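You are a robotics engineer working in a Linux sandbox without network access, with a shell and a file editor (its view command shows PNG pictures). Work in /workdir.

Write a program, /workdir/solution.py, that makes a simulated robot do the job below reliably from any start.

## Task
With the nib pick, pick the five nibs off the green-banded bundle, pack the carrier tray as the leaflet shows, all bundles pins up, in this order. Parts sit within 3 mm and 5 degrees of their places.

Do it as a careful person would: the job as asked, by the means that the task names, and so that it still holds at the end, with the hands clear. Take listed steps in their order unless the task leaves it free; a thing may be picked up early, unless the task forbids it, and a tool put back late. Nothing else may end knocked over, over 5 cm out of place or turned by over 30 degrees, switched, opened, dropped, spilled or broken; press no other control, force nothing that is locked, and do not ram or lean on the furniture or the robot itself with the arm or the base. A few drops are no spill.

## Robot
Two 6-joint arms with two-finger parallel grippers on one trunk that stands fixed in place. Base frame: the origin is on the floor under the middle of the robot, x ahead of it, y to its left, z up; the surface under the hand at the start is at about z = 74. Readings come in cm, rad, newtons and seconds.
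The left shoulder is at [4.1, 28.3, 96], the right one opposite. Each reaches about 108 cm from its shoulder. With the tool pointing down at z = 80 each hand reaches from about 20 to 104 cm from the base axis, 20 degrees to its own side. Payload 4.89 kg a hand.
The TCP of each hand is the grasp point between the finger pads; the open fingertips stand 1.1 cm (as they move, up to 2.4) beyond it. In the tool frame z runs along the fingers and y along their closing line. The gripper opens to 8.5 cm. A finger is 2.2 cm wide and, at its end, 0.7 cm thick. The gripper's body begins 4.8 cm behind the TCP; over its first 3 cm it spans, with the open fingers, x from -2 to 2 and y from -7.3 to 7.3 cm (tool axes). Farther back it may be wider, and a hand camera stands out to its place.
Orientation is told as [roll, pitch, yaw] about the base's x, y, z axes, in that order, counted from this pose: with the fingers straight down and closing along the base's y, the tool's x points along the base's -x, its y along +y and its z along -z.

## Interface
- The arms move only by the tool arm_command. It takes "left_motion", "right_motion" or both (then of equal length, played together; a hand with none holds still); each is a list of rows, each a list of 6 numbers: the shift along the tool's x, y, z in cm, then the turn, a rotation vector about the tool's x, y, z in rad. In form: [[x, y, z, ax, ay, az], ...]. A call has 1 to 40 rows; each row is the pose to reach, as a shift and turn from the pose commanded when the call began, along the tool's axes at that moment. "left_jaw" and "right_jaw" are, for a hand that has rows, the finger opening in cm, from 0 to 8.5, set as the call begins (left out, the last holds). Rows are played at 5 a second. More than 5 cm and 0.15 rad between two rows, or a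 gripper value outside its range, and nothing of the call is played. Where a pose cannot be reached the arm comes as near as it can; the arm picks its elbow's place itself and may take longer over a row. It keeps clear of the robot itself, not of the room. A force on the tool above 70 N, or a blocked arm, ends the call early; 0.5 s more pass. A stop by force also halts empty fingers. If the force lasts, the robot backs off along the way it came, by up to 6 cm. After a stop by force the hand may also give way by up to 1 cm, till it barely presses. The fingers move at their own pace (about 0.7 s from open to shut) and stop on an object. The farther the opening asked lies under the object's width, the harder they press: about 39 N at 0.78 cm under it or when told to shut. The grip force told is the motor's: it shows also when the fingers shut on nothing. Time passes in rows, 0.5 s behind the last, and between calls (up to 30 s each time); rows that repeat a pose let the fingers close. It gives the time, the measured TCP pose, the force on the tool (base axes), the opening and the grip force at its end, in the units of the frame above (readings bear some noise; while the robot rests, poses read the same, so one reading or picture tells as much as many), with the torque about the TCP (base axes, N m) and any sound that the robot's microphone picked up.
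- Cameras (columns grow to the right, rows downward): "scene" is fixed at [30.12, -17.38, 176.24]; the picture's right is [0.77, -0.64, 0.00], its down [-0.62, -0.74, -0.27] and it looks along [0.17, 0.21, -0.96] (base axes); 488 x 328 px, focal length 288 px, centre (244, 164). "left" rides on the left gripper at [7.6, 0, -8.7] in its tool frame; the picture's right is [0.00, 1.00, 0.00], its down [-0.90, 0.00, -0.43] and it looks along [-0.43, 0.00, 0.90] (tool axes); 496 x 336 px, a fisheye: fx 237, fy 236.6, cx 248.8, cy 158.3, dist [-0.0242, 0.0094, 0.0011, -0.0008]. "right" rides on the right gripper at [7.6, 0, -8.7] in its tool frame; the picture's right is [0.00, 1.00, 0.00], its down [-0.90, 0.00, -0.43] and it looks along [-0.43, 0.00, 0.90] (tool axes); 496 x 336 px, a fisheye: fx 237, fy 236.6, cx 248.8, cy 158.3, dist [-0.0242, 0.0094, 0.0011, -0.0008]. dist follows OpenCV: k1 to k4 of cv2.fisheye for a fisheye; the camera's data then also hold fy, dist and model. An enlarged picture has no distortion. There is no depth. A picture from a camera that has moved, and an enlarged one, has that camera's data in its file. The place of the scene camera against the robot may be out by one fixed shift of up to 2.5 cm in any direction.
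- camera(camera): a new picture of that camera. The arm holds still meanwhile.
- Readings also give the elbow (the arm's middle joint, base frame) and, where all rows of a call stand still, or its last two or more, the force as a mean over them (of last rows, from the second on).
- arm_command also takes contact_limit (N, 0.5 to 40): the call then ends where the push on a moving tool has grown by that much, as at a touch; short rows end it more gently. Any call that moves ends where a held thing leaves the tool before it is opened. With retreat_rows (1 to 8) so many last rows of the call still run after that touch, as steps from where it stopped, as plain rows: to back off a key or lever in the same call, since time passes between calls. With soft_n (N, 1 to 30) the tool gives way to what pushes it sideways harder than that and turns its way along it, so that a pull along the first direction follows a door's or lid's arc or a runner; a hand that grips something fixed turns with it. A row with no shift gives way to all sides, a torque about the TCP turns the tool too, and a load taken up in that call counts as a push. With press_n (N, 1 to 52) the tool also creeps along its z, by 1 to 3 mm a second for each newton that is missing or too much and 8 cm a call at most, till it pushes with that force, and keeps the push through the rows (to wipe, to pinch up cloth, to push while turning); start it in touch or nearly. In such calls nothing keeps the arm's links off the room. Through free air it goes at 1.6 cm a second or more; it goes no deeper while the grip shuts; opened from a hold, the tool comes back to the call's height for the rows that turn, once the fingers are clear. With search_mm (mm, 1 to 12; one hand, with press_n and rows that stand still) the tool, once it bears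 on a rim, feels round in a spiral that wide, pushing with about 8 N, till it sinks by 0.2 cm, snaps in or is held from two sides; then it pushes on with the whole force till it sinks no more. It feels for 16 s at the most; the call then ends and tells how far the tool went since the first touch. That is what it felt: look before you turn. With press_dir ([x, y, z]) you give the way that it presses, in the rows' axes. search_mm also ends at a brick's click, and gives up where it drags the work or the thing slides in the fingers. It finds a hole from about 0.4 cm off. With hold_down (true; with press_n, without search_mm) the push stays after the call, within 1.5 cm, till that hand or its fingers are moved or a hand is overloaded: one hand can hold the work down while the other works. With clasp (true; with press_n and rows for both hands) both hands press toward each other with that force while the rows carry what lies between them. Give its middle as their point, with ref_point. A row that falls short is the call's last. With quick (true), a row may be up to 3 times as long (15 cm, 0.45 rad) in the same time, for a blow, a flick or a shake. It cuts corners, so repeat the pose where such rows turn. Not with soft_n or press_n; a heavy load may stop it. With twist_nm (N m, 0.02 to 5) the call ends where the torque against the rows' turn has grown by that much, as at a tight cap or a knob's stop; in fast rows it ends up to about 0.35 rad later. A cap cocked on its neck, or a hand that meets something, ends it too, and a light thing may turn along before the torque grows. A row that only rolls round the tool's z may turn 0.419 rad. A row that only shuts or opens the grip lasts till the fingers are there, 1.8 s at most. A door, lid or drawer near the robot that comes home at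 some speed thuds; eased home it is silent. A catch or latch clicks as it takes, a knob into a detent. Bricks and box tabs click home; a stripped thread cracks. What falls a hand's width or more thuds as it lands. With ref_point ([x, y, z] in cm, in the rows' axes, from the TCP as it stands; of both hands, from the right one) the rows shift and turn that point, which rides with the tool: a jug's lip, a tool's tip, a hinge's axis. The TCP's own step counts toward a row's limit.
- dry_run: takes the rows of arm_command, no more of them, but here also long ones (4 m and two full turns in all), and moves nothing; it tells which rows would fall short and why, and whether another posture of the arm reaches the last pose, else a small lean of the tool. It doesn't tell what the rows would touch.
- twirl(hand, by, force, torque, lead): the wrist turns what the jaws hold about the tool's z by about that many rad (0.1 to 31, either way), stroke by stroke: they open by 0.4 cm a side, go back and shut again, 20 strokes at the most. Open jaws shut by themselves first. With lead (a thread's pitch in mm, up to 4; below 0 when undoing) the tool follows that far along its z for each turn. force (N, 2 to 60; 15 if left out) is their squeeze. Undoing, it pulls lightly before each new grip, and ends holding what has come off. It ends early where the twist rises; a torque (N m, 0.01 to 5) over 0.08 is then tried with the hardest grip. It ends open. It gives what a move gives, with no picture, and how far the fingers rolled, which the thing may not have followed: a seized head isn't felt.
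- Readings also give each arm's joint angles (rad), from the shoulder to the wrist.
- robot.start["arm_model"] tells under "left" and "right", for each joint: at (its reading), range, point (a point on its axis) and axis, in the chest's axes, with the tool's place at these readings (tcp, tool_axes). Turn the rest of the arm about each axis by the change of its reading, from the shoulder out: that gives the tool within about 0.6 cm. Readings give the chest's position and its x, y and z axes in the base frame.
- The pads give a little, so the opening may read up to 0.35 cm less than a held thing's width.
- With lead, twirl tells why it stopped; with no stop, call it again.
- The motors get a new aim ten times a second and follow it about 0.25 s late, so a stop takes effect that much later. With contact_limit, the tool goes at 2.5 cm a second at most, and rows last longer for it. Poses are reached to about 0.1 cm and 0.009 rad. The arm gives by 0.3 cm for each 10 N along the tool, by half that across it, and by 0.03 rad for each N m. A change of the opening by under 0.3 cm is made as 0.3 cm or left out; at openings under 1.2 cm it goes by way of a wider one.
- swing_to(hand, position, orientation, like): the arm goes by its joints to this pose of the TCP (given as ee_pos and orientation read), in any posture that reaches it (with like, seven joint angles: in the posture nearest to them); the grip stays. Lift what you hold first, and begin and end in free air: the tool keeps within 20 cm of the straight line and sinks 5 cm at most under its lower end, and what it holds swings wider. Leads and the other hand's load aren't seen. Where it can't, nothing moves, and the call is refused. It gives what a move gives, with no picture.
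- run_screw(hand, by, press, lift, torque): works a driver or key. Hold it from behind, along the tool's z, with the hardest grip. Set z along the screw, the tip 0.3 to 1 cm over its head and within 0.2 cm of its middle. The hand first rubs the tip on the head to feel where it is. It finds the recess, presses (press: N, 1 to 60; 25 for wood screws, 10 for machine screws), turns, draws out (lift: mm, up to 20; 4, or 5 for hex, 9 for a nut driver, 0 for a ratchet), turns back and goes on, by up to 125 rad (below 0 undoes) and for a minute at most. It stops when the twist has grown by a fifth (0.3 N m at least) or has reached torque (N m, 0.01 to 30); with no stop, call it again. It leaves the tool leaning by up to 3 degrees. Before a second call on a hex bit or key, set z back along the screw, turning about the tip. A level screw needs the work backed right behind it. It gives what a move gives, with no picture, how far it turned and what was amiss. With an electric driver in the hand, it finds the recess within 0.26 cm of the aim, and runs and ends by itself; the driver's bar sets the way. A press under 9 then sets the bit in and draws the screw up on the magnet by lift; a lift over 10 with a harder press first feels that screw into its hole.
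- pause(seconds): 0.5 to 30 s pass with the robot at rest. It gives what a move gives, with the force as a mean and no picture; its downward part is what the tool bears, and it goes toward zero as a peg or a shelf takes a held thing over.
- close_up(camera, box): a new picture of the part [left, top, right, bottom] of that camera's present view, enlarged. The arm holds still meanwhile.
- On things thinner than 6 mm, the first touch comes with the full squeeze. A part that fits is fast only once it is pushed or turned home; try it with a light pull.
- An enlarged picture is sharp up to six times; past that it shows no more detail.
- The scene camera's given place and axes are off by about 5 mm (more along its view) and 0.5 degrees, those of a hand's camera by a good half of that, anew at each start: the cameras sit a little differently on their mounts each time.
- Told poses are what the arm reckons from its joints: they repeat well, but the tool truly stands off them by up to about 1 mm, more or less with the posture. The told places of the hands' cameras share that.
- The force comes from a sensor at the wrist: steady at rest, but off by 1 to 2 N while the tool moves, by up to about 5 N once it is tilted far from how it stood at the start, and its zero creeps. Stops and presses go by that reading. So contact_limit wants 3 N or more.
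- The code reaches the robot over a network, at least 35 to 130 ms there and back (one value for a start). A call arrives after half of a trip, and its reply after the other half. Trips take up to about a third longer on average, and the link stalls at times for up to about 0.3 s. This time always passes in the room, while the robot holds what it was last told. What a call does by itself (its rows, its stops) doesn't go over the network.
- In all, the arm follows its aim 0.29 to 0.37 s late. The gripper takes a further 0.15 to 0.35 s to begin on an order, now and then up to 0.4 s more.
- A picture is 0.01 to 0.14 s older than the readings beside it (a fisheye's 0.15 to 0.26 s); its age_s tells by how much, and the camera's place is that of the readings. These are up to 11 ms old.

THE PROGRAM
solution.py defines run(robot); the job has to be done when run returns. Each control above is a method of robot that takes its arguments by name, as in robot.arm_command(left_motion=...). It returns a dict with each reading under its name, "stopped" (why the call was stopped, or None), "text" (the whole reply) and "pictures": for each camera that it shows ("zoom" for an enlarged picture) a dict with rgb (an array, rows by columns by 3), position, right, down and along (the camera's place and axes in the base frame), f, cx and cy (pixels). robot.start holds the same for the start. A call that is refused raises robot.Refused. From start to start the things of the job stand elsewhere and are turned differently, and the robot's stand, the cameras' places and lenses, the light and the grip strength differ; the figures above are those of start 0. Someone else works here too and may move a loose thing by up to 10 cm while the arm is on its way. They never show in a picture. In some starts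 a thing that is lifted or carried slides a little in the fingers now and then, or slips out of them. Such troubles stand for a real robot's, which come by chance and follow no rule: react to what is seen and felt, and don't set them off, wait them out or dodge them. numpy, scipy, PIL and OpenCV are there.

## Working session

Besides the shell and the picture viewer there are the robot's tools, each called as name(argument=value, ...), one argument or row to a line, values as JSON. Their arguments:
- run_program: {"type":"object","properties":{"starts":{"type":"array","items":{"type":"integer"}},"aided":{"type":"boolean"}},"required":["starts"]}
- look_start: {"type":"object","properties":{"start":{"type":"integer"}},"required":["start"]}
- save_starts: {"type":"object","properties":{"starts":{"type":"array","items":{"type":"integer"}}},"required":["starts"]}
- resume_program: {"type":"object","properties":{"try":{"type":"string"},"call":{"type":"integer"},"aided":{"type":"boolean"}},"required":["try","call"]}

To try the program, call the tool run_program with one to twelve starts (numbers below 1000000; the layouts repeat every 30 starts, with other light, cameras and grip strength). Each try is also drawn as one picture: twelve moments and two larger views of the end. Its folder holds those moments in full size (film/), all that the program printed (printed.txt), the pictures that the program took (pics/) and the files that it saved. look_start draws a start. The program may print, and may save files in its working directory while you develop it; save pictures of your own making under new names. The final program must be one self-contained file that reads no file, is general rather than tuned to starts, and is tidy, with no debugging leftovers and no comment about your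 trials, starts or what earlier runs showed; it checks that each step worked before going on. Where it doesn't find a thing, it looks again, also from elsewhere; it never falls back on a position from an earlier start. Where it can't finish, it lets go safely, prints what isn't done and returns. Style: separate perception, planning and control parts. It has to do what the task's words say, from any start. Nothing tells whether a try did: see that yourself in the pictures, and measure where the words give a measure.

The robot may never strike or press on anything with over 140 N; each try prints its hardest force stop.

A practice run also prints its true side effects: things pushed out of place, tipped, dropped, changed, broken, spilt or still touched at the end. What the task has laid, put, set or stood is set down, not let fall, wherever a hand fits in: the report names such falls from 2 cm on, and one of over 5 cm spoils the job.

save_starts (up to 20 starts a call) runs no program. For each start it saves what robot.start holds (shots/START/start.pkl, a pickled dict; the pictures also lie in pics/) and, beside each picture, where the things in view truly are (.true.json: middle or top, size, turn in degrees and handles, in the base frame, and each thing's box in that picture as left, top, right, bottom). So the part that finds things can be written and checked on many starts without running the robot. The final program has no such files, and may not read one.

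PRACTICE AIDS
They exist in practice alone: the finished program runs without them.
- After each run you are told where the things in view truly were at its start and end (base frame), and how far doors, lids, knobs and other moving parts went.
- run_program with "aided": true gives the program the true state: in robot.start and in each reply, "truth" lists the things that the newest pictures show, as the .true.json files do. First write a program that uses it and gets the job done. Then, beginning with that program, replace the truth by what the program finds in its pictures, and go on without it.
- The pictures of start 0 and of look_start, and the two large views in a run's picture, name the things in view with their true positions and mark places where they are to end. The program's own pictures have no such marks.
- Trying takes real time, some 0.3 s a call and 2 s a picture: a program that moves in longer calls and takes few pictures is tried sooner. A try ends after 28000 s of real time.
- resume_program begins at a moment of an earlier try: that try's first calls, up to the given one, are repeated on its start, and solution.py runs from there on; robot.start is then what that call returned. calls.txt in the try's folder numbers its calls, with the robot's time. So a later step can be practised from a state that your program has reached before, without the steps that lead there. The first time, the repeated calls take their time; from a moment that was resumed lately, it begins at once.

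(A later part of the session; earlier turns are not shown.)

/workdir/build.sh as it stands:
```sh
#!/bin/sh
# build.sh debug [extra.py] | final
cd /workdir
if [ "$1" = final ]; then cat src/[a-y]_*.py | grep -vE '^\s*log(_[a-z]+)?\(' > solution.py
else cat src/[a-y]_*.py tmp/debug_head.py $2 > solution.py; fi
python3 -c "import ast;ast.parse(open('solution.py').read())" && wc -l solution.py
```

View /workdir/tmp/o1.png

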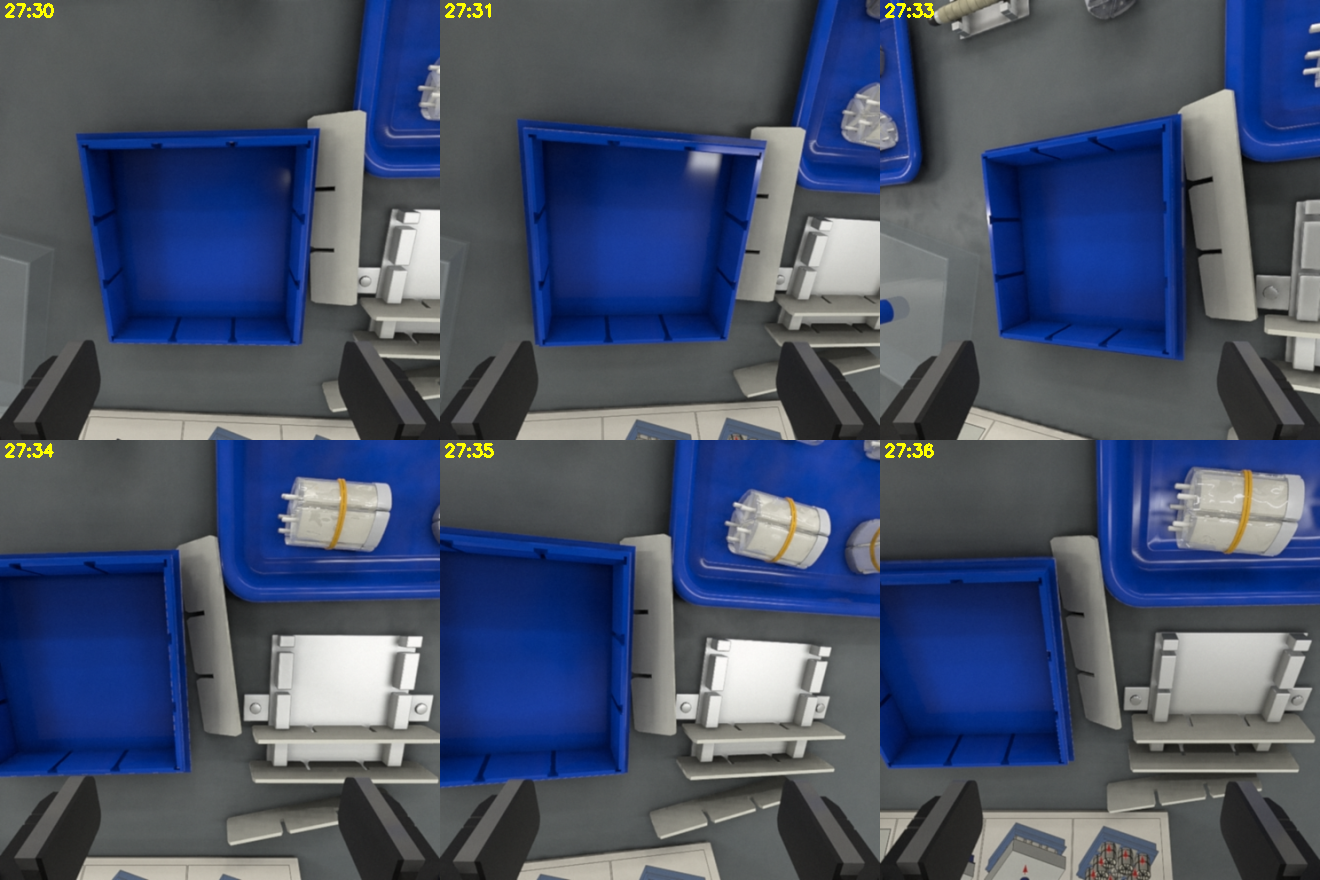

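View /workdir/tmp/o.png

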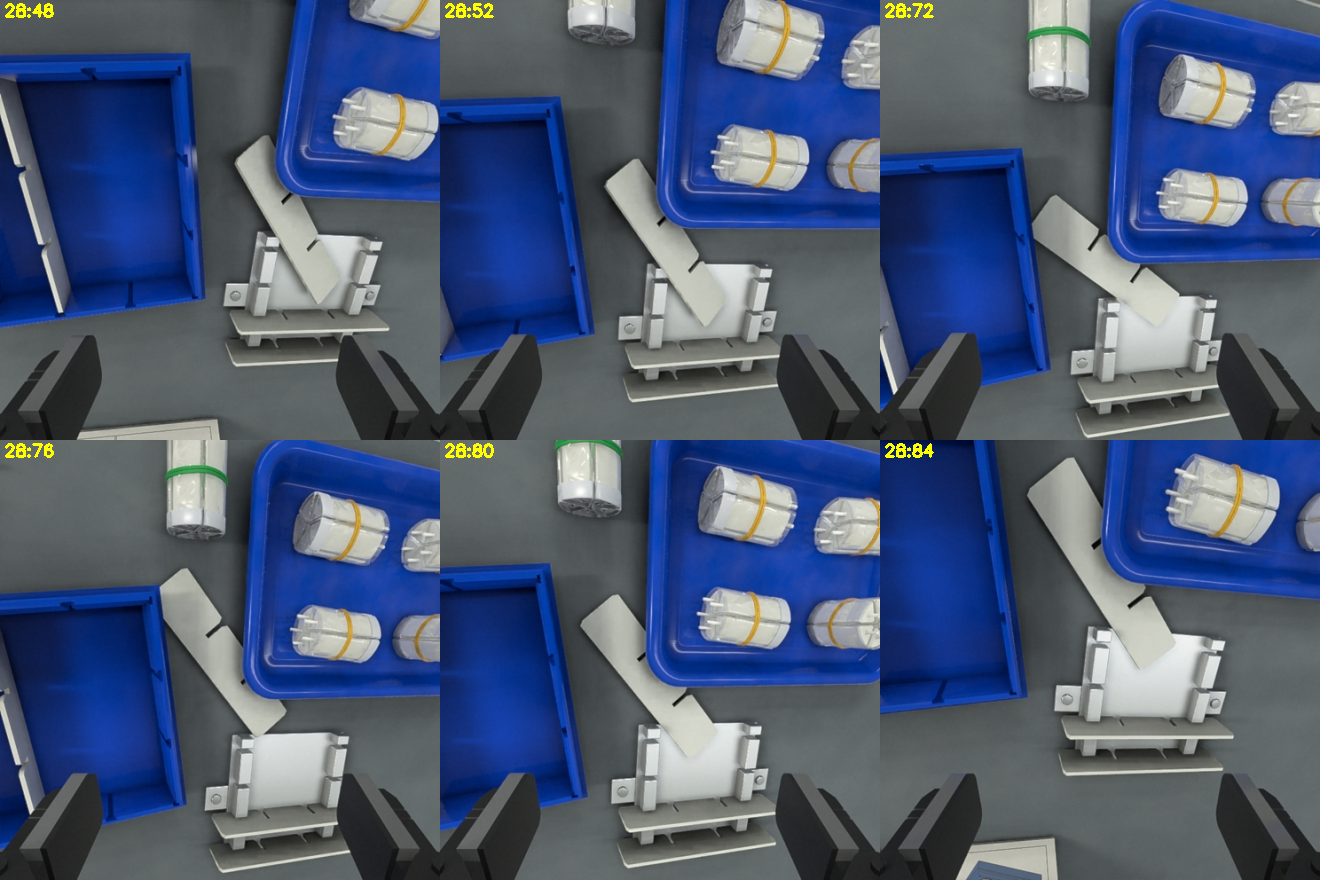

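```bash
cd /workdir && ./build.sh final && python3 tmp/lint2.py; cp solution.py tmp/final_044.py; rm -rf src_bak_044; cp -r src src_bak_044; grep -nE "\blog(_[a-z]+)?\(" solution.py | grep -v "np.log" | head; grep -nE "truth|open\(|pickle|DEBUG|random" solution.py | head; head -40 solution.py
```

```text
2888 solution.py
dups []
longest lines [148, 147, 147, 146, 145, 142, 141, 140, 139, 139]
1169:def log_grey(rgb):
1235:        closed = cv2.morphologyEx(log_grey(rgb), cv2.MORPH_CLOSE, disc(0.9))
1237:        return 16 * blurred(np.minimum(closed - log_grey(rgb), 0.5) * (0.3 + even), 0.25 * scale)
1290:    def climb(self, origins, rotations, step, random, tries=24):
1291:        """Moves each pose to the best of some random ones about `step` cm from it; gives the poses and their scores."""
1295:        twists = random.normal(size=(count, tries, 6)) * (random.random((count, tries, 6)) < 0.6) * step
1306:    search, random = coarse.search, np.random.default_rng(0)
1314:        origins, rotations, scores = (coarse if step > 0.25 else fine).climb(origins[kept], rotations[kept], step, random, 24 + 200 // count)
import collections
import contextlib
import copy
import functools
import itertools

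import numpy as np
import cv2
from scipy import ndimage
from scipy.optimize import least_squares
from scipy.spatial.transform import Rotation

HANDS = ("left", "right")
OTHER = {"left": "right", "right": "left"}
SIDE = {"left": 1.0, "right": -1.0}
UP = np.array([0.0, 0.0, 1.0])
TABLE = 74.0
HALF_TURN = np.diag([1.0, -1.0, -1.0])
TOOL_DOWN = np.diag([-1.0, 1.0, -1.0])
CAMERA_AT = np.array([7.6, 0.0, -8.7])
CAMERA_AXIS = np.array([-0.43, 0.0, 0.903])


class Trouble(Exception):
    """A step did not work."""


# ---------------------------------------------------------------- geometry

def unit(v):
    v = np.asarray(v, float)
    return v / np.linalg.norm(v)


def turn(vector):
    return Rotation.from_rotvec(vector).as_matrix()


def turn_vector(matrix):
    return Rotation.from_matrix(matrix).as_rotvec()
```

run_program(
  starts=[240,241,242,243,244,245,246,247,248,249,250,251],
)

```text
start 240: the program ran to its end; ended at 1047 s after 515 calls; force stops 0; side effects: none; picture: runs/044_start240/film.png
truly, at the start (base frame, cm): nib pick middle [48.0, -6.2, 75.7], turned -90.0 degrees; green-banded bundle middle [46.0, 9.0, 76.0], turned 159.0 degrees; carrier tray middle [70.9, -1.4, 76.2], turned 40.0 degrees; slotted divider middle [66.9, 24.0, 76.3], turned -90.0 degrees; slotted divider middle [70.3, 24.0, 76.3], turned -90.0 degrees; slotted divider middle [73.7, 24.0, 76.3], turned -90.0 degrees; slotted divider middle [77.1, 24.0, 76.3], turned -90.0 degrees; picked tube bundle middle [49.3, 32.6, 76.3], turned -79.0 degrees; picked tube bundle middle [57.0, 33.5, 77.7], turned -44.0 degrees; picked tube bundle middle [50.5, 22.2, 76.3], turned 88.0 degrees; picked tube bundle middle [58.2, 23.1, 76.3], turned -86.0 degrees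; picked tube bundle middle [47.8, -28.4, 77.7], turned 74.0 degrees; picked tube bundle middle [55.6, -27.8, 76.3], turned 97.0 degrees; picked tube bundle middle [48.5, -38.7, 76.3], turned -83.0 degrees; picked tube bundle middle [56.3, -38.2, 77.7], turned -166.0 degrees; dust hood middle [75.1, -26.3, 77.2], turned -83.0 degrees
truly, at the end (base frame, cm): nib pick middle [48.0, -6.2, 75.7], turned -90.0 degrees; green-banded bundle middle [70.9, -1.4, 77.8], turned -3.0 degrees; carrier tray middle [70.9, -1.4, 76.2], turned 40.0 degrees; slotted divider middle [72.6, -3.3, 76.3], turned 41.0 degrees; slotted divider middle [69.3, 0.5, 76.3], turned 41.0 degrees; slotted divider middle [72.8, 0.2, 76.3], turned 130.0 degrees; slotted divider middle [69.0, -3.1, 76.3], turned 130.0 degrees; picked tube bundle middle [67.6, 2.3, 77.8], turned 29.0 degrees; picked tube bundle middle [71.5, 5.7, 77.8], turned -44.0 degrees; picked tube bundle middle [74.7, 1.8, 77.8], turned -1.0 degrees; picked tube bundle middle [63.9, -0.8, 77.8], turned 0.0 degrees; picked tube bundle middle [70.4, -8.5, 77.8], turned 74.0 degrees; picked tube bundle middle [77.8, -2.0, 77.8], turned -30.0 degrees; picked tube bundle middle [67.1, -4.6, 77.8], turned -60.0 degrees; picked tube bundle middle [74.3, -5.2, 77.8], turned -166.0 degrees; dust hood middle [71.0, -1.4, 80.5], turned -49.0 degrees
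The job is done.

start 241: the program ran to its end; ended at 975 s after 507 calls; force stops 0; side effects: none; picture: runs/044_start241/film.png
truly, at the start (base frame, cm): nib pick middle [58.0, -6.2, 75.7], turned -90.0 degrees; green-banded bundle middle [56.7, 8.5, 76.0], turned 176.0 degrees; carrier tray middle [78.8, 2.1, 76.2], turned -99.0 degrees; slotted divider middle [76.9, 24.0, 76.3], turned -90.0 degrees; slotted divider middle [80.3, 24.0, 76.3], turned -90.0 degrees; slotted divider middle [83.7, 24.0, 76.3], turned -90.0 degrees; slotted divider middle [87.1, 24.0, 76.3], turned -90.0 degrees; picked tube bundle middle [58.7, 33.5, 76.3], turned -85.0 degrees; picked tube bundle middle [66.4, 33.7, 77.7], turned -49.0 degrees; picked tube bundle middle [58.8, 23.1, 76.3], turned 83.0 degrees; picked tube bundle middle [66.6, 23.2, 76.3], turned -91.0 degrees; picked tube bundle middle [58.0, -23.9, 77.7], turned 68.0 degrees; picked tube bundle middle [65.8, -24.1, 76.3], turned 91.0 degrees; picked tube bundle middle [57.7, -34.2, 76.3], turned -89.0 degrees; picked tube bundle middle [65.6, -34.4, 77.7], turned -172.0 degrees; dust hood middle [85.6, -31.8, 77.2], turned -44.0 degrees
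truly, at the end (base frame, cm): nib pick middle [58.0, -6.1, 75.7], turned -90.0 degrees; green-banded bundle middle [78.7, 2.2, 77.8], turned -58.0 degrees; carrier tray middle [78.7, 2.1, 76.2], turned -99.0 degrees; slotted divider middle [81.2, 1.7, 76.3], turned -99.0 degrees; slotted divider middle [76.3, 2.5, 76.3], turned -99.0 degrees; slotted divider middle [79.1, 4.6, 76.3], turned -9.0 degrees; slotted divider middle [78.4, -0.3, 76.3], turned -9.0 degrees; picked tube bundle middle [79.5, 7.1, 77.8], turned -56.0 degrees; picked tube bundle middle [74.5, 7.9, 77.8], turned -110.0 degrees; picked tube bundle middle [84.5, 6.3, 77.8], turned -60.0 degrees; picked tube bundle middle [73.8, 2.9, 77.8], turned -58.0 degrees; picked tube bundle middle [82.9, -3.7, 77.8], turned 99.0 degrees; picked tube bundle middle [83.5, 1.2, 77.8], turned 29.0 degrees; picked tube bundle middle [73.0, -2.1, 77.8], turned 31.0 degrees; picked tube bundle middle [78.0, -2.8, 77.8], turned -142.0 degrees; dust hood middle [78.8, 2.2, 80.5], turned -9.0 degrees
The job is done.

start 242: the program ran to its end; ended at 1044 s after 522 calls; force stops 0; side effects: none; picture: runs/044_start242/film.png
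truly, at the start (base frame, cm): nib pick middle [68.0, -11.2, 75.7], turned -90.0 degrees; green-banded bundle middle [69.8, 2.6, 76.0], turned -170.0 degrees; carrier tray middle [88.1, -4.4, 76.2], turned -139.0 degrees; slotted divider middle [85.3, 18.5, 75.9], turned -90.0 degrees; slotted divider middle [90.3, 19.0, 76.3], turned -90.0 degrees; slotted divider middle [93.7, 19.0, 76.3], turned -90.0 degrees; slotted divider middle [97.1, 19.2, 76.3], turned -90.0 degrees; picked tube bundle middle [68.4, 27.6, 76.3], turned -86.0 degrees; picked tube bundle middle [76.1, 27.5, 77.7], turned -51.0 degrees; picked tube bundle middle [68.2, 17.2, 76.3], turned 81.0 degrees; picked tube bundle middle [76.0, 17.1, 76.3], turned -93.0 degrees; picked tube bundle middle [68.8, -27.9, 77.7], turned 64.0 degrees; picked tube bundle middle [76.5, -28.7, 76.3], turned 87.0 degrees; picked tube bundle middle [67.6, -38.1, 76.3], turned -93.0 degrees; picked tube bundle middle [75.4, -39.0, 77.7], turned -176.0 degrees; dust hood middle [100.5, -34.8, 77.2], turned 80.0 degrees
truly, at the end (base frame, cm): nib pick middle [67.9, -11.2, 75.7], turned -90.0 degrees; green-banded bundle middle [78.9, -2.9, 77.8], turned -45.0 degrees; carrier tray middle [79.0, -2.9, 76.2], turned -154.0 degrees; slotted divider middle [80.1, -5.2, 76.3], turned 26.0 degrees; slotted divider middle [77.9, -0.7, 76.3], turned 26.0 degrees; slotted divider middle [81.2, -1.8, 76.3], turned -64.0 degrees; slotted divider middle [76.8, -4.0, 76.3], turned -64.0 degrees; picked tube bundle middle [72.3, -0.6, 77.8], turned -15.0 degrees; picked tube bundle middle [81.2, 3.8, 77.8], turned -67.0 degrees; picked tube bundle middle [76.7, 1.5, 77.8], turned -16.0 degrees; picked tube bundle middle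 [83.4, -0.7, 77.8], turned -16.0 degrees; picked tube bundle middle [81.1, -7.6, 77.8], turned 48.0 degrees; picked tube bundle middle [85.7, -5.3, 77.8], turned -15.0 degrees; picked tube bundle middle [74.5, -5.1, 77.8], turned 76.0 degrees; picked tube bundle middle [76.9, -9.6, 77.8], turned 169.0 degrees; dust hood middle [79.0, -2.9, 80.5], turned 116.0 degrees
The job is done.

start 243: the program ran to its end; ended at 1130 s after 601 calls; force stops 0; side effects: none; picture: runs/044_start243/film.png
truly, at the start (base frame, cm): nib pick middle [58.0, -16.2, 75.7], turned -90.0 degrees; green-banded bundle middle [60.1, -3.8, 76.0], turned 177.0 degrees; carrier tray middle [75.9, -10.6, 76.2], turned -80.0 degrees; slotted divider middle [73.9, 11.9, 75.9], turned -89.0 degrees; slotted divider middle [80.3, 14.0, 76.3], turned -90.0 degrees; slotted divider middle [83.7, 14.0, 76.3], turned -90.0 degrees; slotted divider middle [87.1, 14.0, 76.3], turned -90.0 degrees; picked tube bundle middle [57.9, 20.4, 76.3], turned -84.0 degrees; picked tube bundle middle [65.7, 20.7, 77.7], turned -49.0 degrees; picked tube bundle middle [58.2, 10.0, 76.3], turned 83.0 degrees; picked tube bundle middle [66.0, 10.2, 76.3], turned -91.0 degrees; picked tube bundle middle [58.5, -32.2, 77.7], turned 68.0 degrees; picked tube bundle middle [66.4, -32.4, 76.3], turned 91.0 degrees; picked tube bundle middle [58.2, -42.5, 76.3], turned -89.0 degrees; picked tube bundle middle [66.1, -42.8, 77.7], turned -172.0 degrees; dust hood middle [84.3, -40.5, 77.2], turned 171.0 degrees
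truly, at the end (base frame, cm): nib pick middle [58.0, -16.1, 75.7], turned -90.0 degrees; green-banded bundle middle [73.8, -9.2, 77.8], turned -33.0 degrees; carrier tray middle [73.9, -9.3, 76.2], turned -80.0 degrees; slotted divider middle [74.4, -11.7, 76.3], turned -170.0 degrees; slotted divider middle [73.5, -6.8, 76.3], turned -170.0 degrees; slotted divider middle [76.4, -8.8, 76.3], turned 100.0 degrees; slotted divider middle [71.5, -9.6, 76.3], turned 100.0 degrees; picked tube bundle middle [73.0, -4.3, 77.8], turned -15.0 degrees; picked tube bundle middle [78.1, -3.4, 77.8], turned -78.0 degrees; picked tube bundle middle [68.1, -5.1, 77.8], turned -30.0 degrees; picked tube bundle middle [78.8, -8.3, 77.8], turned -29.0 degrees; picked tube bundle middle [69.9, -15.2, 77.8], turned 128.0 degrees; picked tube bundle middle [68.9, -10.3, 77.8], turned 58.0 degrees; picked tube bundle middle [79.7, -13.5, 77.8], turned 59.0 degrees; picked tube bundle middle [74.9, -14.2, 77.8], turned -108.0 degrees; dust hood middle [73.9, -9.3, 80.5], turned -170.0 degrees
Could not yet put the green bundle in the middle: the green bundle is not where it was.
Could not yet pack the eight other bundles: the bundle slipped out of the left hand.
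The job is done.

start 244: the program ran to its end; ended at 1051 s after 522 calls; force stops 0; side effects: none; picture: runs/044_start244/film.png
truly, at the start (base frame, cm): nib pick middle [48.0, 3.8, 75.7], turned -90.0 degrees; green-banded bundle middle [52.0, 13.9, 76.0], turned -179.0 degrees; carrier tray middle [69.0, 8.8, 76.2], turned 63.0 degrees; slotted divider middle [66.9, 34.0, 76.3], turned -90.0 degrees; slotted divider middle [70.3, 34.0, 76.3], turned -90.0 degrees; slotted divider middle [73.7, 34.0, 76.3], turned -90.0 degrees; slotted divider middle [77.1, 34.0, 76.3], turned -90.0 degrees; picked tube bundle middle [47.8, 44.7, 76.3], turned -81.0 degrees; picked tube bundle middle [55.5, 45.3, 77.7], turned -46.0 degrees; picked tube bundle middle [48.6, 34.3, 76.3], turned 86.0 degrees; picked tube bundle middle [56.3, 34.9, 76.3], turned -88.0 degrees; picked tube bundle middle [49.4, -14.4, 77.7], turned 70.0 degrees; picked tube bundle middle [57.2, -14.3, 76.3], turned 93.0 degrees; picked tube bundle middle [49.4, -24.7, 76.3], turned -87.0 degrees; picked tube bundle middle [57.3, -24.7, 77.7], turned -170.0 degrees; dust hood middle [76.5, -24.2, 77.2], turned -113.0 degrees
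truly, at the end (base frame, cm): nib pick middle [48.1, 3.6, 75.7], turned -90.0 degrees; green-banded bundle middle [69.2, 8.8, 77.8], turned -73.0 degrees; carrier tray middle [69.1, 8.8, 76.2], turned 63.0 degrees; slotted divider middle [71.4, 7.6, 76.3], turned 63.0 degrees; slotted divider middle [66.9, 9.9, 76.3], turned 63.0 degrees; slotted divider middle [70.2, 11.0, 76.3], turned 153.0 degrees; slotted divider middle [68.0, 6.6, 76.3], turned -27.0 degrees; picked tube bundle middle [71.3, 13.3, 77.8], turned -44.0 degrees; picked tube bundle middle [66.9, 15.5, 77.8], turned -32.0 degrees; picked tube bundle middle [64.6, 11.1, 77.8], turned -16.0 degrees; picked tube bundle middle [75.8, 10.8, 77.8], turned 45.0 degrees; picked tube bundle middle [66.8, 4.3, 77.8], turned 85.0 degrees; picked tube bundle middle [62.3, 6.5, 77.8], turned 16.0 degrees; picked tube bundle middle [73.7, 6.5, 77.8], turned -15.0 degrees; picked tube bundle middle [71.5, 2.0, 77.8], turned -154.0 degrees; dust hood middle [69.2, 8.8, 80.5], turned -27.0 degrees
The job is done.

start 245: the program ran to its end; ended at 1010 s after 521 calls; force stops 0; side effects: none; picture: runs/044_start245/film.png
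truly, at the start (base frame, cm): nib pick middle [63.0, 3.8, 75.7], turned -90.0 degrees; green-banded bundle middle [70.0, 11.6, 76.0], turned 153.0 degrees; carrier tray middle [86.4, 11.9, 76.2], turned -22.0 degrees; slotted divider middle [81.9, 34.0, 76.3], turned -90.0 degrees; slotted divider middle [85.3, 34.0, 76.3], turned -90.0 degrees; slotted divider middle [88.7, 34.0, 76.3], turned -90.0 degrees; slotted divider middle [92.1, 34.0, 76.3], turned -90.0 degrees; picked tube bundle middle [65.6, 43.2, 76.3], turned -87.0 degrees; picked tube bundle middle [73.4, 43.1, 77.7], turned -51.0 degrees; picked tube bundle middle [65.4, 32.8, 76.3], turned 81.0 degrees; picked tube bundle middle [73.2, 32.7, 76.3], turned -94.0 degrees; picked tube bundle middle [63.1, -13.9, 77.7], turned 66.0 degrees; picked tube bundle middle [70.9, -14.4, 76.3], turned 89.0 degrees; picked tube bundle middle [62.4, -24.2, 76.3], turned -91.0 degrees; picked tube bundle middle [70.2, -24.8, 77.7], turned -174.0 degrees; dust hood middle [90.8, -14.8, 77.2], turned -92.0 degrees
truly, at the end (base frame, cm): nib pick middle [62.9, 3.8, 75.7], turned -90.0 degrees; green-banded bundle middle [78.3, 5.9, 77.8], turned 11.0 degrees; carrier tray middle [78.4, 5.9, 76.2], turned -36.0 degrees; slotted divider middle [80.4, 4.4, 76.3], turned 54.0 degrees; slotted divider middle [76.3, 7.4, 76.3], turned 54.0 degrees; slotted divider middle [79.8, 7.9, 76.3], turned -36.0 degrees; slotted divider middle [76.9, 3.8, 76.3], turned -36.0 degrees; picked tube bundle middle [74.3, 8.9, 77.8], turned 15.0 degrees; picked tube bundle middle [77.3, 12.9, 77.8], turned -36.0 degrees; picked tube bundle middle [81.3, 9.9, 77.8], turned 14.0 degrees; picked tube bundle middle [85.2, 6.9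, 77.8], turned 14.0 degrees; picked tube bundle middle [79.5, -1.2, 77.8], turned 81.0 degrees; picked tube bundle middle [71.4, 4.7, 77.8], turned 15.0 degrees; picked tube bundle middle [82.3, 2.9, 77.8], turned 15.0 degrees; picked tube bundle middle [75.5, 2.0, 77.8], turned -159.0 degrees; dust hood middle [78.4, 5.9, 80.5], turned -36.0 degrees
The job is done.

start 246: the program ran to its end; ended at 1131 s after 566 calls; force stops 0; side effects: none; picture: runs/044_start246/film.png
truly, at the start (base frame, cm): nib pick middle [68.0, -6.2, 75.7], turned -90.0 degrees; green-banded bundle middle [67.7, 8.8, 76.0], turned 161.0 degrees; carrier tray middle [82.3, 2.3, 76.2], turned -87.0 degrees; slotted divider middle [86.9, 24.0, 76.3], turned -90.0 degrees; slotted divider middle [100.6, 23.6, 75.9], turned -79.0 degrees; slotted divider middle [93.7, 24.0, 76.3], turned -90.0 degrees; slotted divider middle [97.1, 24.0, 76.3], turned -90.0 degrees; picked tube bundle middle [69.4, 34.4, 76.3], turned -81.0 degrees; picked tube bundle middle [77.1, 35.0, 77.7], turned -46.0 degrees; picked tube bundle middle [70.2, 24.0, 76.3], turned 86.0 degrees; picked tube bundle middle [77.9, 24.6, 76.3], turned -88.0 degrees; picked tube bundle middle [67.8, -24.3, 77.7], turned 73.0 degrees; picked tube bundle middle [75.6, -23.8, 76.3], turned 96.0 degrees; picked tube bundle middle [68.5, -34.6, 76.3], turned -84.0 degrees; picked tube bundle middle [76.3, -34.2, 77.7], turned -167.0 degrees; dust hood middle [94.7, -18.8, 77.2], turned -173.0 degrees
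truly, at the end (base frame, cm): nib pick middle [68.1, -6.1, 75.7], turned -89.0 degrees; green-banded bundle middle [79.2, 2.2, 77.8], turned -15.0 degrees; carrier tray middle [79.3, 2.3, 76.2], turned -88.0 degrees; slotted divider middle [79.4, -0.2, 76.3], turned -178.0 degrees; slotted divider middle [79.2, 4.8, 76.3], turned -178.0 degrees; slotted divider middle [81.8, 2.3, 76.3], turned 92.0 degrees; slotted divider middle [76.8, 2.2, 76.3], turned 92.0 degrees; picked tube bundle middle [79.0, 7.3, 77.8], turned -46.0 degrees; picked tube bundle middle [74.2, 7.1, 77.8], turned -90.0 degrees; picked tube bundle middle [84.0, 7.6, 77.8], turned -44.0 degrees; picked tube bundle middle [84.3, 2.5, 77.8], turned -47.0 degrees; picked tube bundle middle [79.6, -2.7, 77.8], turned 118.0 degrees; picked tube bundle middle [74.3, 2.0, 77.8], turned 43.0 degrees; picked tube bundle middle [84.5, -2.6, 77.8], turned 45.0 degrees; picked tube bundle middle [74.5, -2.9, 77.8], turned -122.0 degrees; dust hood middle [79.3, 2.2, 80.5], turned -178.0 degrees
Could not yet fit the dividers: the divider is not where it was.
Could not yet pack the eight other bundles: the bundle slipped out of the left hand.
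Could not yet pack the eight other bundles: the bundle is not where it was.
The job is done.

start 247: the program ran to its end; ended at 995 s after 512 calls; force stops 0; side effects: none; picture: runs/044_start247/film.png
truly, at the start (base frame, cm): nib pick middle [58.0, -11.2, 75.7], turned -90.0 degrees; green-banded bundle middle [58.0, 0.0, 76.0], turned -162.0 degrees; carrier tray middle [78.6, -2.2, 76.2], turned -89.0 degrees; slotted divider middle [76.9, 19.0, 76.3], turned -90.0 degrees; slotted divider middle [91.7, 16.8, 75.9], turned -77.0 degrees; slotted divider middle [83.7, 19.0, 76.3], turned -90.0 degrees; slotted divider middle [87.1, 19.0, 76.3], turned -90.0 degrees; picked tube bundle middle [59.6, 26.5, 76.3], turned -84.0 degrees; picked tube bundle middle [67.4, 26.7, 77.7], turned -49.0 degrees; picked tube bundle middle [59.8, 16.1, 76.3], turned 83.0 degrees; picked tube bundle middle [67.6, 16.2, 76.3], turned -91.0 degrees; picked tube bundle middle [58.5, -28.6, 77.7], turned 70.0 degrees; picked tube bundle middle [66.3, -28.6, 76.3], turned 93.0 degrees; picked tube bundle middle [58.4, -38.9, 76.3], turned -87.0 degrees; picked tube bundle middle [66.3, -39.0, 77.7], turned -170.0 degrees; dust hood middle [85.5, -25.7, 77.2], turned 75.0 degrees
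truly, at the end (base frame, cm): nib pick middle [58.1, -11.2, 75.7], turned -90.0 degrees; green-banded bundle middle [78.5, -2.2, 77.8], turned -45.0 degrees; carrier tray middle [78.6, -2.2, 76.2], turned -89.0 degrees; slotted divider middle [78.7, -4.7, 76.3], turned -179.0 degrees; slotted divider middle [78.5, 0.2, 76.3], turned -179.0 degrees; slotted divider middle [81.1, -2.2, 76.3], turned 91.0 degrees; slotted divider middle [76.1, -2.3, 76.3], turned 91.0 degrees; picked tube bundle middle [78.4, 2.8, 77.8], turned -44.0 degrees; picked tube bundle middle [73.5, 2.7, 77.8], turned -96.0 degrees; picked tube bundle middle [83.4, 3.0, 77.8], turned -45.0 degrees; picked tube bundle middle [83.5, -2.1, 77.8], turned -46.0 degrees; picked tube bundle middle [73.7, -7.4, 77.8], turned 115.0 degrees; picked tube bundle middle [73.5, -2.4, 77.8], turned 44.0 degrees; picked tube bundle middle [83.6, -7.2, 77.8], turned 45.0 degrees; picked tube bundle middle [78.6, -7.2, 77.8], turned -126.0 degrees; dust hood middle [78.6, -2.2, 80.5], turned 91.0 degrees
The job is done.

start 248: the program ran to its end; ended at 1075 s after 543 calls; force stops 0; side effects: none; picture: runs/044_start248/film.png
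truly, at the start (base frame, cm): nib pick middle [63.0, -11.2, 75.7], turned -90.0 degrees; green-banded bundle middle [62.0, 8.3, 76.0], turned -178.0 degrees; carrier tray middle [87.7, -5.7, 76.2], turned -82.0 degrees; slotted divider middle [80.5, 18.2, 75.9], turned -91.0 degrees; slotted divider middle [85.3, 19.0, 76.3], turned -90.0 degrees; slotted divider middle [88.7, 19.0, 76.3], turned -90.0 degrees; slotted divider middle [92.1, 19.0, 76.3], turned -90.0 degrees; picked tube bundle middle [63.7, 30.4, 76.3], turned -83.0 degrees; picked tube bundle middle [71.5, 30.8, 77.7], turned -47.0 degrees; picked tube bundle middle [64.2, 20.0, 76.3], turned 84.0 degrees; picked tube bundle middle [72.0, 20.4, 76.3], turned -90.0 degrees; picked tube bundle middle [64.2, -29.8, 77.7], turned 63.0 degrees; picked tube bundle middle [72.0, -30.7, 76.3], turned 86.0 degrees; picked tube bundle middle [63.0, -40.1, 76.3], turned -94.0 degrees; picked tube bundle middle [70.8, -41.0, 77.7], turned -177.0 degrees; dust hood middle [89.3, -30.9, 77.2], turned -97.0 degrees
truly, at the end (base frame, cm): nib pick middle [63.1, -11.3, 75.7], turned -90.0 degrees; green-banded bundle middle [78.7, -1.1, 77.8], turned -31.0 degrees; carrier tray middle [78.7, -1.2, 76.2], turned -81.0 degrees; slotted divider middle [79.1, -3.7, 76.3], turned 8.0 degrees; slotted divider middle [78.4, 1.3, 76.3], turned 8.0 degrees; slotted divider middle [81.2, -0.9, 76.3], turned -81.0 degrees; slotted divider middle [76.2, -1.6, 76.3], turned -81.0 degrees; picked tube bundle middle [77.9, 3.7, 77.8], turned -31.0 degrees; picked tube bundle middle [82.9, 4.5, 77.8], turned -77.0 degrees; picked tube bundle middle [73.0, 3.0, 77.8], turned -32.0 degrees; picked tube bundle middle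 [83.5, -0.4, 77.8], turned -30.0 degrees; picked tube bundle middle [79.5, -6.3, 77.8], turned 124.0 degrees; picked tube bundle middle [73.8, -2.0, 77.8], turned 58.0 degrees; picked tube bundle middle [84.4, -5.5, 77.8], turned 59.0 degrees; picked tube bundle middle [74.6, -6.9, 77.8], turned -117.0 degrees; dust hood middle [78.8, -1.2, 80.5], turned -81.0 degrees
Could not yet pick the nibs off the green bundle: the green bundle is not where it was.
The job is done.

start 249: the program ran to its end; ended at 1024 s after 516 calls; force stops 0; side effects: none; picture: runs/044_start249/film.png
truly, at the start (base frame, cm): nib pick middle [58.0, -11.2, 75.7], turned -90.0 degrees; green-banded bundle middle [56.2, 3.8, 76.0], turned 141.0 degrees; carrier tray middle [77.7, -5.4, 76.2], turned 15.0 degrees; slotted divider middle [76.9, 19.0, 76.3], turned -90.0 degrees; slotted divider middle [80.3, 19.0, 76.3], turned -90.0 degrees; slotted divider middle [83.7, 19.0, 76.3], turned -90.0 degrees; slotted divider middle [87.1, 19.0, 76.3], turned -90.0 degrees; picked tube bundle middle [60.7, 33.4, 76.3], turned -92.0 degrees; picked tube bundle middle [68.5, 32.6, 77.7], turned -57.0 degrees; picked tube bundle middle [59.5, 23.1, 76.3], turned 75.0 degrees; picked tube bundle middle [67.2, 22.2, 76.3], turned -99.0 degrees; picked tube bundle middle [59.5, -31.6, 77.7], turned 69.0 degrees; picked tube bundle middle [67.3, -31.7, 76.3], turned 92.0 degrees; picked tube bundle middle [59.3, -41.9, 76.3], turned -88.0 degrees; picked tube bundle middle [67.1, -42.1, 77.7], turned -171.0 degrees; dust hood middle [86.8, -27.8, 77.2], turned -92.0 degrees
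truly, at the end (base frame, cm): nib pick middle [57.9, -11.3, 75.7], turned -90.0 degrees; green-banded bundle middle [77.6, -5.4, 77.8], turned -28.0 degrees; carrier tray middle [77.7, -5.4, 76.2], turned 15.0 degrees; slotted divider middle [78.4, -7.8, 76.3], turned 15.0 degrees; slotted divider middle [77.1, -3.0, 76.3], turned 15.0 degrees; slotted divider middle [80.1, -4.8, 76.3], turned -75.0 degrees; slotted divider middle [75.3, -6.1, 76.3], turned -75.0 degrees; picked tube bundle middle [71.6, -1.9, 77.8], turned -28.0 degrees; picked tube bundle middle [81.3, 0.8, 77.8], turned -85.0 degrees; picked tube bundle middle [76.2, -0.6, 77.8], turned -29.0 degrees; picked tube bundle middle [82.4, -4.1, 77.8], turned -30.0 degrees; picked tube bundle middle [79.0, -10.3, 77.8], turned 129.0 degrees; picked tube bundle middle [72.8, -6.9, 77.8], turned 61.0 degrees; picked tube bundle middle [83.9, -9.0, 77.8], turned 60.0 degrees; picked tube bundle middle [74.2, -11.5, 77.8], turned -112.0 degrees; dust hood middle [77.7, -5.4, 80.5], turned -74.0 degrees
The job is done.

start 250: the program ran to its end; ended at 1037 s after 539 calls; force stops 0; side effects: none; picture: runs/044_start250/film.png
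truly, at the start (base frame, cm): nib pick middle [63.0, -1.2, 75.7], turned -90.0 degrees; green-banded bundle middle [63.6, 15.3, 76.0], turned 171.0 degrees; carrier tray middle [87.4, 5.3, 76.2], turned 32.0 degrees; slotted divider middle [81.9, 29.0, 76.3], turned -90.0 degrees; slotted divider middle [85.3, 29.0, 76.3], turned -90.0 degrees; slotted divider middle [88.7, 29.0, 76.3], turned -90.0 degrees; slotted divider middle [92.1, 29.0, 76.3], turned -90.0 degrees; picked tube bundle middle [64.0, 37.8, 76.3], turned -82.0 degrees; picked tube bundle middle [71.7, 38.4, 77.7], turned -46.0 degrees; picked tube bundle middle [64.6, 27.5, 76.3], turned 85.0 degrees; picked tube bundle middle [72.4, 27.9, 76.3], turned -89.0 degrees; picked tube bundle middle [66.3, -21.4, 77.7], turned 65.0 degrees; picked tube bundle middle [74.1, -22.0, 76.3], turned 88.0 degrees; picked tube bundle middle [65.4, -31.7, 76.3], turned -92.0 degrees; picked tube bundle middle [73.3, -32.4, 77.7], turned -175.0 degrees; dust hood middle [96.6, -27.4, 77.2], turned 91.0 degrees
truly, at the end (base frame, cm): nib pick middle [63.1, -1.1, 75.7], turned -90.0 degrees; green-banded bundle middle [77.5, 0.8, 77.8], turned -45.0 degrees; carrier tray middle [77.4, 0.8, 76.2], turned 32.0 degrees; slotted divider middle [78.8, -1.4, 76.3], turned -148.0 degrees; slotted divider middle [76.1, 2.9, 76.3], turned -148.0 degrees; slotted divider middle [79.6, 2.1, 76.3], turned 122.0 degrees; slotted divider middle [75.3, -0.5, 76.3], turned 122.0 degrees; picked tube bundle middle [74.7, 5.0, 77.8], turned -15.0 degrees; picked tube bundle middle [79.1, 7.7, 77.8], turned -50.0 degrees; picked tube bundle middle [81.6, 3.5, 77.8], turned -12.0 degrees; picked tube bundle middle [70.5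, 2.4, 77.8], turned -14.0 degrees; picked tube bundle middle [80.1, -3.5, 77.8], turned 50.0 degrees; picked tube bundle middle [84.2, -0.8, 77.8], turned -15.0 degrees; picked tube bundle middle [73.1, -1.8, 77.8], turned -14.0 degrees; picked tube bundle middle [75.9, -6.1, 77.8], turned 170.0 degrees; dust hood middle [77.4, 0.7, 80.5], turned 122.0 degrees
Could not yet pack the eight other bundles: the fingers did not close on the bundle.
The job is done.

start 251: the program ran to its end; ended at 987 s after 508 calls; force stops 0; side effects: none; picture: runs/044_start251/film.png
truly, at the start (base frame, cm): nib pick middle [53.0, -11.2, 75.7], turned -90.0 degrees; green-banded bundle middle [52.4, 3.7, 76.0], turned -170.0 degrees; carrier tray middle [71.2, -7.4, 76.2], turned 80.0 degrees; slotted divider middle [71.9, 19.0, 76.3], turned -90.0 degrees; slotted divider middle [75.3, 19.0, 76.3], turned -90.0 degrees; slotted divider middle [78.7, 19.0, 76.3], turned -90.0 degrees; slotted divider middle [82.1, 19.0, 76.3], turned -90.0 degrees; picked tube bundle middle [53.2, 31.6, 76.3], turned -78.0 degrees; picked tube bundle middle [60.9, 32.6, 77.7], turned -43.0 degrees; picked tube bundle middle [54.5, 21.2, 76.3], turned 89.0 degrees; picked tube bundle middle [62.3, 22.3, 76.3], turned -85.0 degrees; picked tube bundle middle [52.8, -33.0, 77.7], turned 73.0 degrees; picked tube bundle middle [60.6, -32.5, 76.3], turned 96.0 degrees; picked tube bundle middle [53.3, -43.3, 76.3], turned -84.0 degrees; picked tube bundle middle [61.2, -42.9, 77.7], turned -167.0 degrees; dust hood middle [80.5, -34.3, 77.2], turned -102.0 degrees
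truly, at the end (base frame, cm): nib pick middle [53.0, -11.2, 75.7], turned -90.0 degrees; green-banded bundle middle [71.2, -7.3, 77.8], turned -59.0 degrees; carrier tray middle [71.2, -7.4, 76.2], turned 80.0 degrees; slotted divider middle [73.7, -7.8, 76.3], turned -100.0 degrees; slotted divider middle [68.8, -6.9, 76.3], turned -100.0 degrees; slotted divider middle [71.7, -4.9, 76.3], turned -11.0 degrees; slotted divider middle [70.8, -9.8, 76.3], turned -10.0 degrees; picked tube bundle middle [72.0, -2.4, 77.8], turned -31.0 degrees; picked tube bundle middle [67.2, -1.4, 77.8], turned -103.0 degrees; picked tube bundle middle [77.0, -3.3, 77.8], turned -58.0 degrees; picked tube bundle middle [66.2, -6.4, 77.8], turned -59.0 degrees; picked tube bundle middle [75.3, -13.2, 77.8], turned 104.0 degrees; picked tube bundle middle [76.1, -8.3, 77.8], turned 31.0 degrees; picked tube bundle middle [65.3, -11.4, 77.8], turned 0.0 degrees; picked tube bundle middle [70.2, -12.2, 77.8], turned -137.0 degrees; dust hood middle [71.3, -7.4, 80.5], turned -100.0 degrees
The job is done.
```

```bash
cd /workdir; ls runs/044_start240 runs/044_start240/film; ls runs/044_start240/pics | wc -l; ls tmp/*.py | tr '\n' ' '; grep -l "truly" -r runs/044_start240 2>/dev/null | head
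```

```text
runs/044_start240:
calls.txt
film
film.png
pics
printed.txt
solution.py

runs/044_start240/film:
00_0s.png
01_44s.png
02_84s.png
03_111s.png
04_179s.png
05_248s.png
06_343s.png
07_478s.png
08_662s.png
09_774s.png
10_904s.png
11_1047s.png
256
tmp/after.py tmp/cal0.py tmp/dcache.py tmp/debug_head.py tmp/deval.py tmp/deval2.py tmp/drop.py tmp/dropd.py tmp/dsets.py tmp/e1.py tmp/e2.py tmp/e3.py tmp/e4.py tmp/e5.py tmp/e6.py tmp/ed1.py tmp/ed2.py tmp/ed3.py tmp/ed4.py tmp/ed5.py tmp/ed6.py tmp/ed7.py tmp/ed8.py tmp/ed9.py tmp/exp_head.py tmp/f1.py tmp/f2.py tmp/f3.py tmp/f4.py tmp/f5.py tmp/f6.py tmp/f7.py tmp/f8.py tmp/final_029.py tmp/final_040.py tmp/final_044.py tmp/g1.py tmp/h1.py tmp/h2.py tmp/h3.py tmp/h4.py tmp/h5.py tmp/lib.py tmp/lint.py tmp/lint2.py tmp/mont.py tmp/r1.py tmp/sets.py tmp/sets2.py tmp/slides.py tmp/slips.py tmp/solution_014.py tmp/solution_019.py tmp/solution_020.py tmp/solution_021.py tmp/solution_022.py tmp/solution_023.py tmp/sub.py tmp/t1.py tmp/t10.py tmp/t11.py tmp/t12.py tmp/t13.py tmp/t14.py tmp/t15.py tmp/t16.py tmp/t17.py tmp/t18.py tmp/t19.py tmp/t2.py tmp/t20.py tmp/t21.py tmp/t3.py tmp/t4.py tmp/t5.py tmp/t6.py tmp/t7.py tmp/t8.py tmp/t9.py tmp/tf.py tmp/tg.py tmp/th.py tmp/tp.py tmp/vv.py tmp/w1.py tmp/w2.py tmp/w3.py tmp/w4.py tmp/x.py tmp/x1.py tmp/x2.py tmp/x3.py runs/044_start240/solution.py
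```

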